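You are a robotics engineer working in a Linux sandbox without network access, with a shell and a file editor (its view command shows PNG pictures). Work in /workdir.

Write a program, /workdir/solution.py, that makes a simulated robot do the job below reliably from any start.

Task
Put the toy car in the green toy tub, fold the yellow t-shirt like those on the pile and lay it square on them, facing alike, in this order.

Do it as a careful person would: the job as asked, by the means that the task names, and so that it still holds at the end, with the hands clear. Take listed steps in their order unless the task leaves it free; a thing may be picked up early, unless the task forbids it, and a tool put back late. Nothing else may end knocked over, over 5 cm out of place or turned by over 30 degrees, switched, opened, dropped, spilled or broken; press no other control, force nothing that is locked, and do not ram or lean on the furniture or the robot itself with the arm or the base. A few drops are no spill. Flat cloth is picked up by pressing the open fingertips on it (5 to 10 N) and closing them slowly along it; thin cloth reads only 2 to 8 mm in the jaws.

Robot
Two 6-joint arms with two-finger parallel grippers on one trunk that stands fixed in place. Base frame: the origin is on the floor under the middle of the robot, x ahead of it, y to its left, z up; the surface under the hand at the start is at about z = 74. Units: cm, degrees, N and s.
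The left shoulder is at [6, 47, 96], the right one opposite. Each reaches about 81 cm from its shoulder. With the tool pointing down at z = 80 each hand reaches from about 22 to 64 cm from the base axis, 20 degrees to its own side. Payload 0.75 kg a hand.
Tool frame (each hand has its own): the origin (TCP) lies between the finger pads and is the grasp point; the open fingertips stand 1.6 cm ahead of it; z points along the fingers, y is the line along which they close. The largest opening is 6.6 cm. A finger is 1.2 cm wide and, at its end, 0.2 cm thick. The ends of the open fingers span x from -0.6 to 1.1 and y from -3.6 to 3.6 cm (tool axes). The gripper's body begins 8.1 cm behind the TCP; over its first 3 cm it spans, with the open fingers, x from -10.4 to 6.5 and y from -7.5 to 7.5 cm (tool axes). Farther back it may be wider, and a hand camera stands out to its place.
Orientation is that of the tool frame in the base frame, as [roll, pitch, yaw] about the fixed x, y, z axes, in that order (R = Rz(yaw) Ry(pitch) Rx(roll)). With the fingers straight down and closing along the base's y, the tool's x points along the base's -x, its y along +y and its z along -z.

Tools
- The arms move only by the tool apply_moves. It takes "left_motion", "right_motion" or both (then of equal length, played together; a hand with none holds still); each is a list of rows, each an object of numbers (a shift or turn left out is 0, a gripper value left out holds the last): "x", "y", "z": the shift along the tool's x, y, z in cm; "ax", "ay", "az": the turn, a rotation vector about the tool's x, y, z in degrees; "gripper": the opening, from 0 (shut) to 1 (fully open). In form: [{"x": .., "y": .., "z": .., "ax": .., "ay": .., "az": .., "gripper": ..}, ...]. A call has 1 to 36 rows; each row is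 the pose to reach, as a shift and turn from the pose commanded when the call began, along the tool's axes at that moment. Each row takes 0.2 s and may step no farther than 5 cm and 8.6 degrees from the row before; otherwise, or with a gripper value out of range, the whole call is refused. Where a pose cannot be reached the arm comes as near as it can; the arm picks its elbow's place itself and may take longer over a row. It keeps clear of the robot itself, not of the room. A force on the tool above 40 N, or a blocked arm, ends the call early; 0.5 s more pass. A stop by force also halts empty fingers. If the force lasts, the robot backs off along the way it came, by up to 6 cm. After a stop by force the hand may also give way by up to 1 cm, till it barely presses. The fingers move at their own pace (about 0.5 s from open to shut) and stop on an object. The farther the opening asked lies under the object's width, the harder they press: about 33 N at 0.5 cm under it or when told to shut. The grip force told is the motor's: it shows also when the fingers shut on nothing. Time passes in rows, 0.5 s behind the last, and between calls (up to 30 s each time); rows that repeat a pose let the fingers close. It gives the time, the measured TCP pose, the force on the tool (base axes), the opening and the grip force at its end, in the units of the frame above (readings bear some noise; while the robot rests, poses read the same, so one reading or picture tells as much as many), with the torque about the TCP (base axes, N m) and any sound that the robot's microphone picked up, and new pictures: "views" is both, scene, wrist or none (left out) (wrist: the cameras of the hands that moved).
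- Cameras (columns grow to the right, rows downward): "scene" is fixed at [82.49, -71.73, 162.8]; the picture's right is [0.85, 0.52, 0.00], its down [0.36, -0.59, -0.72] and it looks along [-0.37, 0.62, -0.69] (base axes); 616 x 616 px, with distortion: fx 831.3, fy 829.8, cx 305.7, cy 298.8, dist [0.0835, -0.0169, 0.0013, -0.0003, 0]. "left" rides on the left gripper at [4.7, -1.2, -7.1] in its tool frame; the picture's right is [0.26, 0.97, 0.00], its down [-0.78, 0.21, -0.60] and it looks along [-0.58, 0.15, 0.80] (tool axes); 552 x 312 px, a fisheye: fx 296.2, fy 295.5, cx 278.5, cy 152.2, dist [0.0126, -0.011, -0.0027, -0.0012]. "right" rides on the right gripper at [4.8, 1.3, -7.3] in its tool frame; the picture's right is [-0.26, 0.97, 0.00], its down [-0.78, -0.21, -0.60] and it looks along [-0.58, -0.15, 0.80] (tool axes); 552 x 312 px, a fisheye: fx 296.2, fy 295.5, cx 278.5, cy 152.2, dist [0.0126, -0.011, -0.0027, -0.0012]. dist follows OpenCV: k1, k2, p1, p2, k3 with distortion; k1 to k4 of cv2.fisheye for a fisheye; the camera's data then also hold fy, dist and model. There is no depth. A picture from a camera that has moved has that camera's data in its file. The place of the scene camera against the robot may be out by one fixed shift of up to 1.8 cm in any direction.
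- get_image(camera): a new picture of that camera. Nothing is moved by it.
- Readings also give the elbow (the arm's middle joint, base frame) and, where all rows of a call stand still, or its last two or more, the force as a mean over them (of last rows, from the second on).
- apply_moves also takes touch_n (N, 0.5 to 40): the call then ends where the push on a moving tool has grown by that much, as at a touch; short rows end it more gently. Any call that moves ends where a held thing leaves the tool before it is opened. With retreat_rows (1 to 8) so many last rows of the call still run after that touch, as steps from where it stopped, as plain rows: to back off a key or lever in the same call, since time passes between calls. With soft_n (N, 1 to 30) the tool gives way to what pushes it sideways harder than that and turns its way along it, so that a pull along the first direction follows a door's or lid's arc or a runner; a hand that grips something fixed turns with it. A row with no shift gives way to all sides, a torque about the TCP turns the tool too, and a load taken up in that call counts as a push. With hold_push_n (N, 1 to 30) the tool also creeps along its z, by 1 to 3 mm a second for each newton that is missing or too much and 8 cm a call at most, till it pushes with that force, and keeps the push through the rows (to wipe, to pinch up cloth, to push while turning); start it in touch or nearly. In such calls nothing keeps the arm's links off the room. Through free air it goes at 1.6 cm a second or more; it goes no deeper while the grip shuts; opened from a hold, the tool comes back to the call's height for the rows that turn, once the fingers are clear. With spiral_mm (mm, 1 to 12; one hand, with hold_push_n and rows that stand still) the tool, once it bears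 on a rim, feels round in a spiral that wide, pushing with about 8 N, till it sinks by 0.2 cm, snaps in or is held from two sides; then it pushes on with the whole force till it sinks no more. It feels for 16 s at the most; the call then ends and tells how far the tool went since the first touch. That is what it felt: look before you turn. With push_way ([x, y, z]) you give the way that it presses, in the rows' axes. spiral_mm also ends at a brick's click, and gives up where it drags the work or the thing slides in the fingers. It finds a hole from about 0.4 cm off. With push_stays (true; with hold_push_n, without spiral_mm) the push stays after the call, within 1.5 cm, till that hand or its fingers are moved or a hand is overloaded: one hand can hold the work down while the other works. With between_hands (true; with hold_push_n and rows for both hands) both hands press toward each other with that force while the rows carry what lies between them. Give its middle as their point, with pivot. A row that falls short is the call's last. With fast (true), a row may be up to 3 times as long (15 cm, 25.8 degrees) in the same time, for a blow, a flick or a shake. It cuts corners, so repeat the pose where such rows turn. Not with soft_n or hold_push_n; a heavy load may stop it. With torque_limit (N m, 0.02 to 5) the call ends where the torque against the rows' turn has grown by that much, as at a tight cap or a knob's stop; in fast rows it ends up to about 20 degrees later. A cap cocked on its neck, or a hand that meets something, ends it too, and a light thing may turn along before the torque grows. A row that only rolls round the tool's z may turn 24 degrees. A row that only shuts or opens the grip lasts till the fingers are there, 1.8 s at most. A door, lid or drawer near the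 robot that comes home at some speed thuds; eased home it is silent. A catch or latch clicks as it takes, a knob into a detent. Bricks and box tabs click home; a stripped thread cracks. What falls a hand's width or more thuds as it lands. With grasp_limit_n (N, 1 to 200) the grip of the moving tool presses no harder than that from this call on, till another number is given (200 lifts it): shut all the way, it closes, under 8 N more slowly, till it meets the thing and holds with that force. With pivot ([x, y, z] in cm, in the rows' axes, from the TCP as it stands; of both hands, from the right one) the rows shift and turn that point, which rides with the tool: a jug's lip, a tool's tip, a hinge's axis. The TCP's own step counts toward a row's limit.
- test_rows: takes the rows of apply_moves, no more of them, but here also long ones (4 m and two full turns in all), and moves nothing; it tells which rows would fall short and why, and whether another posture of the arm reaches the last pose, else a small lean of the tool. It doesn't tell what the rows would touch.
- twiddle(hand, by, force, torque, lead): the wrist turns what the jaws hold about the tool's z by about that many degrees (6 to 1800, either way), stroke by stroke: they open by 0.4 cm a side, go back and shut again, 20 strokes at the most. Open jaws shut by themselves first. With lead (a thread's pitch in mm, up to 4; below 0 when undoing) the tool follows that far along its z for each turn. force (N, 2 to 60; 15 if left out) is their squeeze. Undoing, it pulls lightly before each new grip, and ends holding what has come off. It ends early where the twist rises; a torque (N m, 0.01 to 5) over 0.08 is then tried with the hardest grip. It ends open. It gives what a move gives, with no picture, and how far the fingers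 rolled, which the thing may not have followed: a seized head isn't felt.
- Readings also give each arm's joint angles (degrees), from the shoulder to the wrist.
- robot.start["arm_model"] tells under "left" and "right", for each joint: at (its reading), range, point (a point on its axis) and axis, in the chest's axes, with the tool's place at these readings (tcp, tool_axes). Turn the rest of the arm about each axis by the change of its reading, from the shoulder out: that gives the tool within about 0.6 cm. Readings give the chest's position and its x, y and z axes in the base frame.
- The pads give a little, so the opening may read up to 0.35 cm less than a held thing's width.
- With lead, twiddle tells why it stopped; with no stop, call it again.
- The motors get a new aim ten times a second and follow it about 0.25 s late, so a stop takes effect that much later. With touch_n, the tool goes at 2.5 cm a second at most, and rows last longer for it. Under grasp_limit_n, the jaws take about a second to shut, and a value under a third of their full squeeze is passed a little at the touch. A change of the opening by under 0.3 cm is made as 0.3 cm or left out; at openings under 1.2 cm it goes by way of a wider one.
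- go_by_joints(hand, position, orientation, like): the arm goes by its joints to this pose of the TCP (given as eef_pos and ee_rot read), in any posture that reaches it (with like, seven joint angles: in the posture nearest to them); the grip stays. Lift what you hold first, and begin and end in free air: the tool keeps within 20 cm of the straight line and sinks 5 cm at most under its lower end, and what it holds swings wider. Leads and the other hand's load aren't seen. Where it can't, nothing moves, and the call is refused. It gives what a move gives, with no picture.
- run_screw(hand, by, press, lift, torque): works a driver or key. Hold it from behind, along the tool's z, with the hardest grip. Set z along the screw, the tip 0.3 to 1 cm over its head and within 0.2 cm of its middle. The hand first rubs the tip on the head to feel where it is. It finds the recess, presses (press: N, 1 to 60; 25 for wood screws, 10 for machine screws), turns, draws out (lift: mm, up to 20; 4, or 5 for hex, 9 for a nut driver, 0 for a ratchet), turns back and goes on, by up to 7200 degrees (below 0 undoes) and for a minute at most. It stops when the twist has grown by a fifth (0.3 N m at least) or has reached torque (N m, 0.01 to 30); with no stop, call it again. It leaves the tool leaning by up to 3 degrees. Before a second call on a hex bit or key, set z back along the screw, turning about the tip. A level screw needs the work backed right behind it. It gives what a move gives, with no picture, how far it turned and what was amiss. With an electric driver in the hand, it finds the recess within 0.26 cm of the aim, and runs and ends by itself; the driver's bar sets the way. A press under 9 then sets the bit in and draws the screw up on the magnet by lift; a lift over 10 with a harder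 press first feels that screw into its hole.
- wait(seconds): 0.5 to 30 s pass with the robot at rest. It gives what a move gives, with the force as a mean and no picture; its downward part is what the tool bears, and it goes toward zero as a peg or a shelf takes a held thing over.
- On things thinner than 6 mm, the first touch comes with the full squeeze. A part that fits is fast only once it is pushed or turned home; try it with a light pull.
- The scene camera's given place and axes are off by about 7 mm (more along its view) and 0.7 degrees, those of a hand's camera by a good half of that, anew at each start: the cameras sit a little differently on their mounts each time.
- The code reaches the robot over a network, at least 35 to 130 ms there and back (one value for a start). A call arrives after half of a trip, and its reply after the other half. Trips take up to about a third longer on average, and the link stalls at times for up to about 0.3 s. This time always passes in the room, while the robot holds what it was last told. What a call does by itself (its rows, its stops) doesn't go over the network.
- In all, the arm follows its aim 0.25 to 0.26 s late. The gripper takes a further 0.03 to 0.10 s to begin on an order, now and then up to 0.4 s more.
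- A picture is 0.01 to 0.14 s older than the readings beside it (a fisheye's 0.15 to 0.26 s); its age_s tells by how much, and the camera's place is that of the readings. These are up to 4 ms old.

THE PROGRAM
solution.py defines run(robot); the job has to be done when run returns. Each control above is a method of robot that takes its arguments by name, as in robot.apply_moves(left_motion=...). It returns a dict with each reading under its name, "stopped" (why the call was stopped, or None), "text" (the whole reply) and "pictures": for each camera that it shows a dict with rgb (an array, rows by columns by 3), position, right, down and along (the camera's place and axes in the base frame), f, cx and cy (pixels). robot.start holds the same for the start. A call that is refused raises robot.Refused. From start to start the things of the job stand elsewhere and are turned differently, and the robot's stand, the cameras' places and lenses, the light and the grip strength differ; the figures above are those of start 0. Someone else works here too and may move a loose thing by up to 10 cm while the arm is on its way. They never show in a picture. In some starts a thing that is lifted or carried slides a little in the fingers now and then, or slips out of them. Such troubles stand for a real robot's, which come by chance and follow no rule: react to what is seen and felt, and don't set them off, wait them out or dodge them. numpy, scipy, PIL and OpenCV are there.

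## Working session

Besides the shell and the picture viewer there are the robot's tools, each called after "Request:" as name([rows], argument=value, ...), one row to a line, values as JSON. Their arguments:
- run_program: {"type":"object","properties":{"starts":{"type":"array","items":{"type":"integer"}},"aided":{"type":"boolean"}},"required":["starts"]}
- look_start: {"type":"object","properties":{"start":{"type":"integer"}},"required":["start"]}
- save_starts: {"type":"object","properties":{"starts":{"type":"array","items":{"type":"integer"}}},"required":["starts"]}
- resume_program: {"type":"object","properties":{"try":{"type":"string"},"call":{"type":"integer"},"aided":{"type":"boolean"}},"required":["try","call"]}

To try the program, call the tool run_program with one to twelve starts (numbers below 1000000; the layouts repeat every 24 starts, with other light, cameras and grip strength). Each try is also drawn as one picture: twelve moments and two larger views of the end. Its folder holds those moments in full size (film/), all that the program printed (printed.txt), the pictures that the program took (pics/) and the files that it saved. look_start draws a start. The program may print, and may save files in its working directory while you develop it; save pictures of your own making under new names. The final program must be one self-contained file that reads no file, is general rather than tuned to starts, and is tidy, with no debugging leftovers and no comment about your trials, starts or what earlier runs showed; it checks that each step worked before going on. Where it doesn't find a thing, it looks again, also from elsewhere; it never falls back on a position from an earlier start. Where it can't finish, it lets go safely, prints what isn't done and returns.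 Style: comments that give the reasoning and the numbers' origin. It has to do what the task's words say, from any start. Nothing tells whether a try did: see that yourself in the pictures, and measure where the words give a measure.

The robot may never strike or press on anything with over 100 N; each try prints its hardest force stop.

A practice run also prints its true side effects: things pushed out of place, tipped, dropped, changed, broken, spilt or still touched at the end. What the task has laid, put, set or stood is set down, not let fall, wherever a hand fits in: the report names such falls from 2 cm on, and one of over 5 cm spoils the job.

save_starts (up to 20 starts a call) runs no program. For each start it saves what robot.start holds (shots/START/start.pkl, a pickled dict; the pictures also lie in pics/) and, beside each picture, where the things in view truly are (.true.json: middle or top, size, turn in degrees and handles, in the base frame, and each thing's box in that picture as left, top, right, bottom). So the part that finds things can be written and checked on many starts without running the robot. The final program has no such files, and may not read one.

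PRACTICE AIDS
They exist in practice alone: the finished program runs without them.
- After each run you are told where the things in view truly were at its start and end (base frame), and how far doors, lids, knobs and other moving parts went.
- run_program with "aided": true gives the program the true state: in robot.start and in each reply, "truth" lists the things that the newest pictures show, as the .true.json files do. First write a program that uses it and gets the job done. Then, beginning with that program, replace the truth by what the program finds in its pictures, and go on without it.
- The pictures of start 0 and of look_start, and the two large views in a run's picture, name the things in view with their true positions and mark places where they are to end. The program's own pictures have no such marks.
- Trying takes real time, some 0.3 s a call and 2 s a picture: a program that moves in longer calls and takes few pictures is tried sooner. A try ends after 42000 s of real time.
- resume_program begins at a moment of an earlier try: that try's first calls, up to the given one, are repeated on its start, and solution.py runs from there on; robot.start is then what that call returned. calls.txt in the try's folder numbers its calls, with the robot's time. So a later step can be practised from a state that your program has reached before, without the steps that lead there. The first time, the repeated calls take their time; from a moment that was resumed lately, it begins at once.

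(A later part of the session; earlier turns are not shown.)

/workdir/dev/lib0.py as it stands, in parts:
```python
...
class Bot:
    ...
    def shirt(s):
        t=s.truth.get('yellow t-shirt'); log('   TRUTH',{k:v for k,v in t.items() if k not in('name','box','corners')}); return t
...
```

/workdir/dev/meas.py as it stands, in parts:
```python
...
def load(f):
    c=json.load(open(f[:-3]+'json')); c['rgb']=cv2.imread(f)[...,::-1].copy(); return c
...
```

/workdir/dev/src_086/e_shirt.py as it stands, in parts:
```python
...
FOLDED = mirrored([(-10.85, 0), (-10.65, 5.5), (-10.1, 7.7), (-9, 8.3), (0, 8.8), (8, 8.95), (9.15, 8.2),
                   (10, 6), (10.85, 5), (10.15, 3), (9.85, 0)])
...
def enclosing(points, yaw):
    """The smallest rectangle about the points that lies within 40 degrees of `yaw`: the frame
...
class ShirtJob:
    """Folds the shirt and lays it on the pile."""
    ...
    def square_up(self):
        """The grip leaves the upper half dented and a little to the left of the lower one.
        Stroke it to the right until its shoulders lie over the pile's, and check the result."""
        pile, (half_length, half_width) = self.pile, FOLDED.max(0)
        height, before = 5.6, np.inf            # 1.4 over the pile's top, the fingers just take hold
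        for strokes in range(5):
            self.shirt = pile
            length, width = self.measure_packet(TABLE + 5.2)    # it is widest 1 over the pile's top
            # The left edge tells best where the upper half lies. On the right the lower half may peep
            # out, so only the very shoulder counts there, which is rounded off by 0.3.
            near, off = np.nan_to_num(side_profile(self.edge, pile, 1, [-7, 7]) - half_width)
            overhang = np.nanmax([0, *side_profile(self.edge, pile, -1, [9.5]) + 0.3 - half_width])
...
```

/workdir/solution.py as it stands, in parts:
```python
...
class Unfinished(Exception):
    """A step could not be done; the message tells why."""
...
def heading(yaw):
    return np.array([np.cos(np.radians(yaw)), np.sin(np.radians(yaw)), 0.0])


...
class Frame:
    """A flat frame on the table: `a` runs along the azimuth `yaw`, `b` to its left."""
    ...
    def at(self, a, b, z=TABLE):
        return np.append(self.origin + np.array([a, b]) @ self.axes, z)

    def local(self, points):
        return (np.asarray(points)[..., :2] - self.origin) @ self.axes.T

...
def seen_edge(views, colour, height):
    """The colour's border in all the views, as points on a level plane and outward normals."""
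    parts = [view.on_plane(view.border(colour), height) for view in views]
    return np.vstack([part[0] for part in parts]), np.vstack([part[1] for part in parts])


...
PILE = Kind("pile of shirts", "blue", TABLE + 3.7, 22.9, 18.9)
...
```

View /workdir/dev/s.jpg

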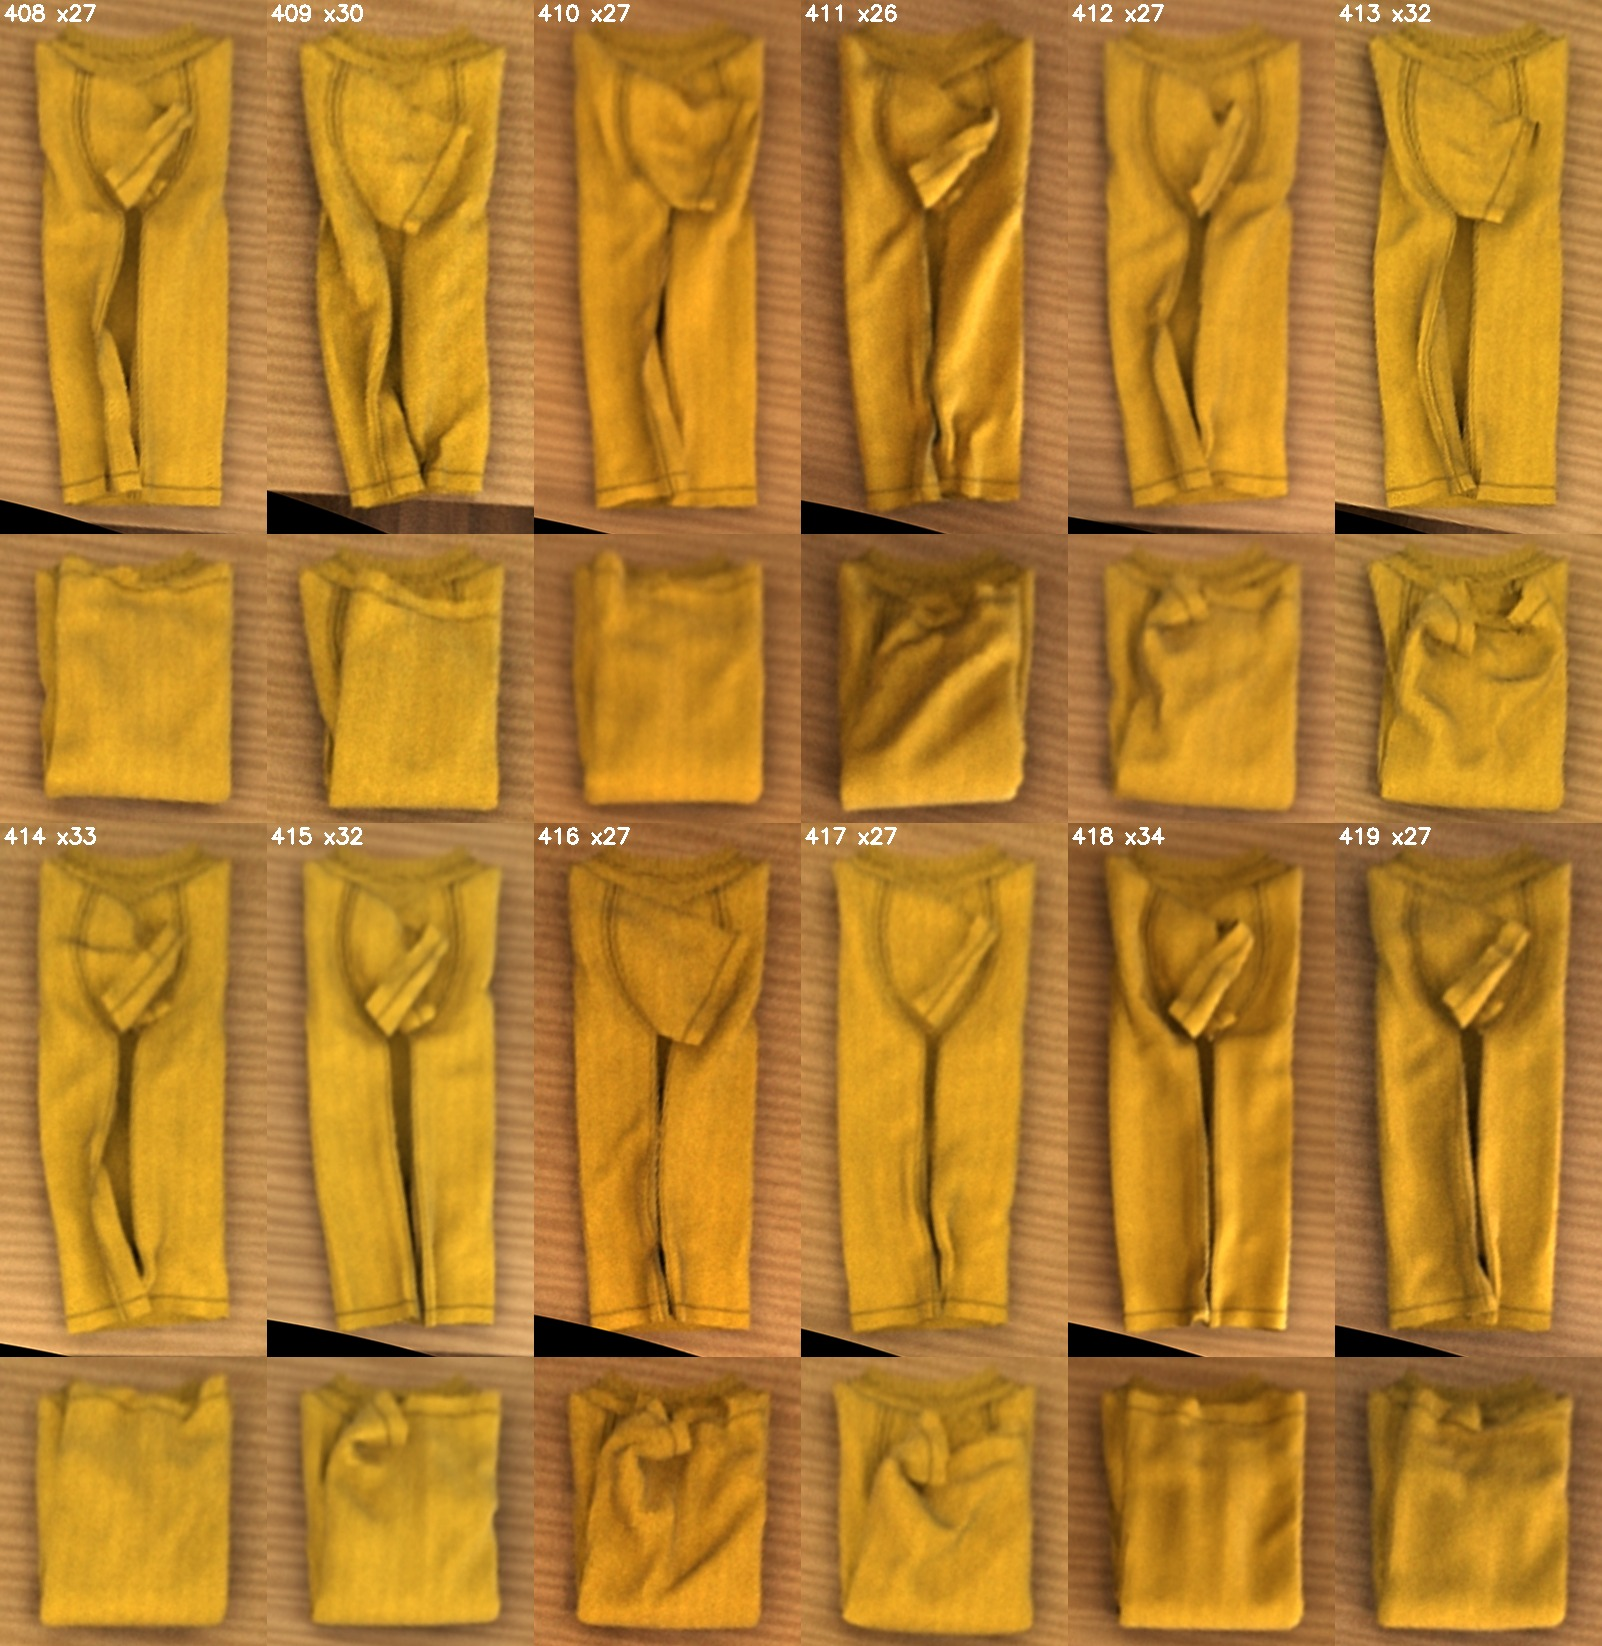

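```bash
cd /workdir; for s in 417 413 416 411; do echo; echo $s; ls keep/087_start$s | grep -E "png" | tail -22 | tr '\n' ' '; echo; grep get_image runs/087_start$s/calls.txt | tail -22 | cut -d' ' -f1 | tr '\n' ' '; done
```

```text
417
057_right.png 059_right.png 062_right.png 075_right.png 078_right.png 090_right.png 093_right.png 105_right.png 107_right.png 119_right.png 121_right.png 131_right.png 144_right.png 145_scene.png 146_right.png 148_right.png 150_right.png 151_scene.png 160_right.png 161_scene.png 185_right.png 193_right.png 
47 49 51 61 63 73 75 85 87 97 99 107 118 119 120 122 124 125 133 134 156 163 
413
073_right.png 075_right.png 078_right.png 091_right.png 093_right.png 106_right.png 116_right.png 118_right.png 130_right.png 132_right.png 147_right.png 149_right.png 162_right.png 163_scene.png 164_right.png 166_right.png 168_right.png 169_scene.png 178_right.png 179_scene.png 199_right.png 206_right.png 
59 61 63 73 75 85 93 95 105 107 119 121 132 133 134 136 138 139 147 148 166 173 
416
049_right.png 062_right.png 065_right.png 081_right.png 083_right.png 098_right.png 100_right.png 115_right.png 117_right.png 127_right.png 140_right.png 141_scene.png 142_right.png 144_right.png 146_right.png 147_scene.png 156_right.png 157_scene.png 166_right.png 167_scene.png 189_right.png 197_right.png 
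40 50 52 64 66 78 80 92 94 102 113 114 115 117 119 120 128 129 137 138 158 165 
411
102_right.png 104_right.png 117_right.png 119_right.png 128_right.png 139_right.png 152_right.png 161_right.png 174_right.png 175_scene.png 176_right.png 178_right.png 180_right.png 181_scene.png 190_right.png 191_scene.png 199_right.png 200_scene.png 218_right.png 219_scene.png 239_right.png 247_right.png 
81 83 93 95 103 112 124 132 143 144 145 147 149 150 158 159 167 168 185 186 205 212 
```

```bash
cd /workdir; cat dev/src/z_dev.py | cut -c1-220 | head -90; ls dev/x; head -30 dev/x/h4.py dev/x/r2.py
```

```text
# ---------------------------------------------------------------- dev only
import pickle, sys
_F = open('log.txt', 'w'); TRUTH = {}; LOG = []; NOW = [0.]
def log(*a): print(*[np.round(x, 2) if isinstance(x, (float, np.floating, np.ndarray)) else x for x in a], file=_F, flush=True)
def take(r):
    for t in r.get('truth') or []: TRUTH[t['name']] = t
def dev_call(arm, pose, options):
    r = arm.reply; h = arm.side; take(r); NOW[0] = r['time']; LOG.append(0)
    f = sys._getframe(1); names = []
    while f and len(names) < 2:
        if f.f_code.co_name not in ('send', 'move', '<genexpr>', 'stay', 'travel'): names.append(f.f_code.co_name)
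        f = f.f_back
    log(len(LOG), '<'.join(names), h[0], r['time'], np.round(pose[0], 1), 'err', np.round(arm.reading()[0] - pose[0], 1), 'F', r[h + '_force'], 'op', r[h + '_opening'], r[h + '_grasp_force'],
        (r['stopped'] or '')[:80], 'REACH' if 'out of reach' in r['text'] else '')
def dev_picture(arm, r): take(r); LOG.append(0)
def dev_top(name, view, frame, box=(-6, 50, -28, 28), z=74.5, res=.16, marks=()):
    A, B = np.meshgrid(np.arange(box[1], box[0], -res), np.arange(box[3], box[2], -res), indexing='ij')
    P = np.dstack([frame.origin + np.dstack([A, B]) @ frame.axes, np.full(A.shape, z)])
    im = np.ascontiguousarray(cv2.remap(view.rgb, view.pixels(P), None, cv2.INTER_CUBIC)[..., ::-1])
    for a, b in marks: cv2.circle(im, (int((box[3] - b) / res), int((box[1] - a) / res)), 1, (255, 0, 255), -1)
    cv2.imwrite('top_%03d_%s.png' % (len(LOG), name), im)
def dev_truth(name, frame=None):
    t = TRUTH.get(name)
    if t: log('  TRUTH', name, {k: v for k, v in t.items() if k not in ('name', 'box', 'foot_top_z')})
    if t and frame is not None and 'neck' in t: log('  TRUTH local', 'neck', frame.local(t['neck']), 'own', frame.local(t.get('own_corners', t['corners'])).round(1).tolist())
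def dev_side(name, v, point, radius):
    pos, ax = v.camera(); f = unit(point - pos); rt = unit(np.cross(f, UP)); dn = np.cross(f, rt); u, w = np.meshgrid(*[np.linspace(-radius, radius, 300)] * 2)
    cv2.imwrite('top_%03d_%s.png' % (len(LOG), name), cv2.remap(v.rgb, v.pixels(point + u[..., None] * rt + w[..., None] * dn), None, cv2.INTER_CUBIC)[..., ::-1])
CAMS = []
def dev_snap(name, point, radius):
    for c in CAMS: dev_side(name, c.picture(), point, radius)
MARKS = np.vstack([np.linspace(p, q, 4) for p, q in zip(FOLDED, FOLDED[1:])])
P = {}
def dev_start(robot):
    take(robot.start); g = np.random.default_rng(int(robot.start['pictures']['scene']['rgb'].sum()) % 100003 + SEED)
    U = lambda a, b: round(float(g.uniform(a, b)), 2); C = lambda *v: v[int(g.integers(len(v)))]
    Q = dev_params(U, C); P.update(Q); log('PARAMS', Q)
SEED = 0
ARMS = []
def dev_watch(strip):
    left = ARMS[0]; where = strip.at(18, 30, 89); f = unit(strip.at(24, 0, 79) - where); sight = unit(-left.lens); off = np.degrees(np.arctan2(-sight[0], sight[2]))
    left.travel(left.tilted(where, tool(azimuth(f), np.degrees(np.arccos(-f[2])) - off))[1], opening=JAWS)
def dev_hem(strip):
    dev_side('hem', ARMS[0].picture(), strip.at(strip.local(RIGHT[0].pose()[0])[0] - 2, 0, 80), 13)
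RIGHT = []
def dev_turn(pile):
    arm = RIGHT[0]; t, ax = arm.pose(); g = arm.goal()[1]
    log('AT', pile.local(t), t[2] - TABLE, 'a-axis in tool', ax.T @ pile.ahead, 'asked', g.T @ pile.ahead)
    v = ARMS[0].picture(); dev_top('obs', v, pile.moved(0, 10), (-24, 24, -24, 24), TABLE + 2, .16, MARKS - [0, 10]); dev_side('side', v, pile.at(0, 10, 78), 22)
def dev_params(U, C): return dict(hb=1.2, sd=1.8, watch=0)
def dev_shear(name, frame):
    if not P['watch']: return
    v = RIGHT[0].picture(); t = TRUTH['yellow t-shirt']; cv2.imwrite('raw_%03d_%s.png' % (len(LOG), name), v.rgb[..., ::-1])
    log('SHEAR', name, 'neck', frame.local(t['neck']), 'own', frame.local(t['own_corners']).round(1).tolist(), 'tip', frame.local(RIGHT[0].pose()[0]))

def dev_tip_car(arm, scene, way):
    job = CarJob(arm, scene); b = scene.picture(); tub, view = TUB.locate(arm, [b], 30); car, seen = CAR.locate(arm, [view, b], 22)
    pick, place = job.plan(car, tub)
    if not job.pick_up(job.hover(pick, 6.0), 3.1): return
    opts = [(r, car.at(0, 0, TABLE + h), spin(car.ahead, s * r) @ pick[1]) for r, h in ((75, 5.2),) for s in (way, -way)]
    o = next((o for o in opts if arm.reaches(*o[1:])), None); log('TIP', o and o[0])
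    if o: arm.move((o[1] + 5 * UP, o[2]), o[1:], step=1.5)
    else: arm.move(pick, step=1)
    t, ax = arm.goal(); arm.move((t + 1.0 * np.sign(ax[2, 1]) * ax[:, 1] * bool(o), ax), opening=4.6, rest=3); t, ax = arm.goal(); arm.move((t - 5 * ax[:, 2] + UP, ax), (t - 5 * ax[:, 2] + 8 * UP, ax), step=1.5)
b1.py
b2.py
base.py
f1.py
f2.py
h1.py
h2.py
h3.py
h4.py
k1.py
k2.py
k3.py
p1.py
p2.py
p3.py
r1.py
r2.py
s1.py
t1.py
u1.py
v1.py
==> dev/x/h4.py <==

def run(robot):
    restore(robot); arm = right; neck, strip = job.measure_strip(), job.shirt; bite = P['ha']
    crowded = P.get('x0', 26) - strip.origin[0]
    if crowded > 0:
        job.slide(strip.moved(crowded + .5, 0), (30, 0, TABLE + 1), 0); neck, strip = job.measure_strip(), job.shirt
    if P.get('ht'): start = job.scoop(Frame(strip.origin, strip.yaw + 90), bite, 3, P['ht'])
    else: start = job.pinch(strip.at(bite, 0), strip.yaw + 90, P.get('hw', JAWS), 7, -5)
    if start is None: return
    a, goal = strip.local(start)[0], neck - P['hd'] - bite; log('AT', a)
    span, high, way = goal + P['ho'] - a, P['hh'], []; r0 = -P.get('ht', 0)
    for t in np.linspace(0, 1, 17)[1:]:
        height = 0.3 + (P['hz'] - 0.3) * t + min(high * min(1, P['hs'] * np.sin(np.pi * t)), P['hu'] * t * span)
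        way.append(arm.stance(strip.at(a + span * t, 0, TABLE + max(height, 2.5 * bool(r0))), strip.yaw + 90, r0 + (P['hr'] - r0) * min(1, P.get('hq', 5) * t), most=90))
    way.append(arm.stance(strip.at(goal, 0, TABLE + 3), strip.yaw + 90, P['hr'], most=90))
    log('ROLLS', [round(np.degrees(np.arcsin(-w[1][:, 2] @ strip.ahead))) for w in way])
    if P.get('see'):
        dev_watch(strip); dev_hem(strip)
        for k0, k1 in ((0, 3), (3, 6), (6, 9), (9, 12), (12, 14), (14, 17)): job.lead(way[k0:k1], step=1.5); dev_hem(strip)
    else: job.lead(way, step=P.get('hv', 1.5))
    if P.get('sweep'):
        z = P.get('szz', 3); so = P.get('so', 3.0)
        arm.move(arm.stance(strip.at(goal + so / 2 - .3, 0, TABLE + z), strip.yaw + 90, P['hr'], most=90), opening=so, step=.6, rest=1)
        arm.move(*[arm.stance(strip.at(goal + d, 0, TABLE + h), strip.yaw + 90, P['hr'], most=90) for d, h in ((P['sweep'], z), (P['sweep'] + 1, 8))], step=1.2)
    else: job.let_go()
    if P.get('see'): dev_hem(strip); left.park()
    job.shirt = strip.moved(30, 0); job.measure_packet(TABLE + 1)

==> dev/x/r2.py <==

def run(robot):
    restore(robot)
    try:
        job.close_flaps(); neck, strip = job.measure_strip(), job.shirt; bite = 1.8
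        start = job.pinch(strip.at(bite, 0), strip.yaw + 90, 5.4, 4, 7, -5)
        if start is not None: job.turn_hem(strip, strip.local(start)[0], neck - bite - 7.6)
        job.fold_hem(); job.lay()
    except Unfinished as e: print('NOT DONE', e)
    right.park()
```

```bash
cd /workdir; grep -n "def measure_packet" -A14 dev/src/e_shirt.py | cut -c1-200; grep -n "corners = pile.local" -B3 -A12 dev/src/e_shirt.py | cut -c1-200; grep -n "def seen_edge" -A5 solution.py
```

```text
404:    def measure_packet(self, height):
405-        """Find the folded shirt: its frame then lies at its middle. Returns its length and width."""
406-        view = self.arm.look(self.shirt.at(0, 0, height), self.shirt.yaw, 44, 5)
407-        self.edge = seen_edge([view], "yellow", height)
408-        points = self.edge[0][np.linalg.norm(self.edge[0] - self.shirt.origin, axis=1) < 28]
409-        if len(points) < 100:
410-            raise Unfinished("the folded shirt was lost from sight")
411-        self.shirt, length, width = enclosing(points, self.shirt.yaw)
412-        log('PACKET', self.shirt.origin, self.shirt.yaw, 'size', length, width); dev_truth('yellow t-shirt', self.shirt)  #DEV
413-        dev_top('laid' if height > TABLE + 3 else 'packet', view, self.shirt, (-18, 18, -18, 18), height, .1)  #DEV
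414-        return length, width
415-
416-    def lean_of(self, pose, frame):
417-        """By how many degrees the fingers point along the frame."""
418-        return np.degrees(np.arcsin(pose[1][:, 2] @ frame.ahead))
528-            along = np.clip(3 * (off - near) - 2, -4, 2.5)
529-            self.stroke(pile.moved(along, -5), -np.clip(1.8 + 0.7 * off, 1.5, 2.8), height)
530-            before = off
531:        corners = pile.local([self.shirt.at(a * length / 2, b * width / 2) for a in (-1, 1) for b in (-1, 1)])
532-        worst = np.abs(np.abs(corners) - [half_length, half_width]).max()
533-        report = "is folded to %.1f x %.1f cm and lies within %.1f cm of the pile's edges" % (length, width, worst)
534-        if max(worst, abs(length - 2 * half_length), abs(width - 2 * half_width)) > 2.5:    # the task's measure
535-            raise Unfinished("it " + report)
536-        print("The shirt %s." % report)
502:def seen_edge(views, colour, height):
503-    """The colour's border in all the views, as points on a level plane and outward normals."""
504-    parts = [view.on_plane(view.border(colour), height) for view in views]
505-    return np.vstack([part[0] for part in parts]), np.vstack([part[1] for part in parts])
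506-
507-
```

```bash
cd /workdir; python3 - <<'E'
p='dev/src/e_shirt.py'; s=open(p).read()
def rep(a,b,n=1):
    global s
    assert s.count(a)==n,(a,s.count(a)); s=s.replace(a,b)
rep("""        self.edge = seen_edge([view], "yellow", height)
        points = self.edge[0][np.linalg.norm(self.edge[0] - self.shirt.origin, axis=1) < 28]
        if len(points) < 100:
            raise Unfinished("the folded shirt was lost from sight")
        self.shirt, length, width = enclosing(points, self.shirt.yaw)
""","""        points, normals = seen_edge([view], "yellow", height)
        near = np.linalg.norm(points - self.shirt.origin, axis=1) < 28
        if near.sum() < 100:
            raise Unfinished("the folded shirt was lost from sight")
        self.edge = points[near], normals[near]
        self.shirt, length, width = enclosing(points[near], self.shirt.yaw)
""")
rep("""        corners = pile.local([self.shirt.at(a * length / 2, b * width / 2) for a in (-1, 1) for b in (-1, 1)])
        worst = np.abs(np.abs(corners) - [half_length, half_width]).max()
        report = "is folded to %.1f x %.1f cm and lies within %.1f cm of the pile's edges" % (length, width, worst)
        if max(worst, abs(length - 2 * half_length), abs(width - 2 * half_width)) > 2.5:    # the task's measure
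""",'''        self.check(length, width)

    def check(self, length, width):
        """Compare the shirt's size with the pile's, and how far the two reach in each direction:
        that shows a shift, a turn and a tucked-in corner alike."""
        ways = np.array([heading(way)[:2] for way in range(0, 360, 15)]).T
        reach = np.percentile(self.pile.local(self.edge[0]) @ ways, 99.5, axis=0)       # without strays
        worst = np.abs(reach - (FOLDED @ ways).max(0)).max()
        report = "is folded to %.1f x %.1f cm and lies within %.1f cm of the pile's edges" % (length, width, worst)
        if max(worst, abs(length - PILE.length), abs(width - PILE.width)) > 2.5:        # the task's measure
''')
rep("pile, (half_length, half_width) = self.pile, FOLDED.max(0)","pile, half_width = self.pile, FOLDED[:, 1].max()")
open(p,'w').write(s)
E
python3 dev/build.py final; diff solution.py dev/final_086.py; awk 'length>120' solution.py | wc -l; grep -n half_length solution.py; L="0 6 17" dev/fk.sh 2>&1 | tail -4
python3 - <<'E'
import sys,glob,pickle,numpy as np; sys.path.insert(0,'/workdir'); import solution as S
bad=0;W=[]
for d in sorted(glob.glob('/workdir/keep/0*/end.pkl')):
    P,N=pickle.load(open(d,'rb')); k=np.linalg.norm(P,axis=1)<28
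    j=S.ShirtJob(None,None,S.Frame([0,0],0),[]); j.pile=S.Frame([0,0],0); j.edge=P[k],N[k]; _,L,Wd=S.enclosing(P[k],0)
    S.print=lambda t:W.append(float(t.split('within')[1].split()[0]))
    try: j.check(L,Wd)
    except S.Unfinished as e: print(d,e)
print(len(W),'pass; worst',max(W))
E
rm -rf __pycache__
```

```text
1144,1146c1144,1146
<         points, normals = seen_edge([view], "yellow", height)
<         near = np.linalg.norm(points - self.shirt.origin, axis=1) < 28
<         if near.sum() < 100:
---
>         self.edge = seen_edge([view], "yellow", height)
>         points = self.edge[0][np.linalg.norm(self.edge[0] - self.shirt.origin, axis=1) < 28]
>         if len(points) < 100:
1148,1149c1148
<         self.edge = points[near], normals[near]
<         self.shirt, length, width = enclosing(points[near], self.shirt.yaw)
---
>         self.shirt, length, width = enclosing(points, self.shirt.yaw)
1233c1232
<         pile, half_width = self.pile, FOLDED[:, 1].max()
---
>         pile, (half_length, half_width) = self.pile, FOLDED.max(0)
1253,1260c1252,1253
<         self.check(length, width)
< 
<     def check(self, length, width):
<         """Compare the shirt's size with the pile's, and how far the two reach in each direction:
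<         that shows a shift, a turn and a tucked-in corner alike."""
<         ways = np.array([heading(way)[:2] for way in range(0, 360, 15)]).T
<         reach = np.percentile(self.pile.local(self.edge[0]) @ ways, 99.5, axis=0)       # without strays
<         worst = np.abs(reach - (FOLDED @ ways).max(0)).max()
---
>         corners = pile.local([self.shirt.at(a * length / 2, b * width / 2) for a in (-1, 1) for b in (-1, 1)])
>         worst = np.abs(np.abs(corners) - [half_length, half_width]).max()
1262c1255
<         if max(worst, abs(length - PILE.length), abs(width - PILE.width)) > 2.5:        # the task's measure
---
>         if max(worst, abs(length - 2 * half_length), abs(width - 2 * half_width)) > 2.5:    # the task's measure
0
The shirt is folded to 21.7 x 18.0 cm and lies within 0.1 cm of the pile's edges. 0 t 242 stage 6  
The shirt is folded to 21.6 x 18.0 cm and lies within 0.2 cm of the pile's edges. 6 t 259 stage 6  
The shirt is folded to 21.6 x 18.0 cm and lies within 0.1 cm of the pile's edges. 17 t 257 stage 6  
/workdir/keep/087_start417/end.pkl it is folded to 22.8 x 17.3 cm and lies within 3.0 cm of the pile's edges
59 pass; worst 2.1
```

```bash
cd /workdir; cp solution.py dev/final_088.py; cp -r dev/src dev/src_088; grep -nE "open\(|DEV|truth|imwrite|pickle|log\(" solution.py
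```

```text
423:        redness, yellowness = np.log(red / green), np.log(green / blue)
```

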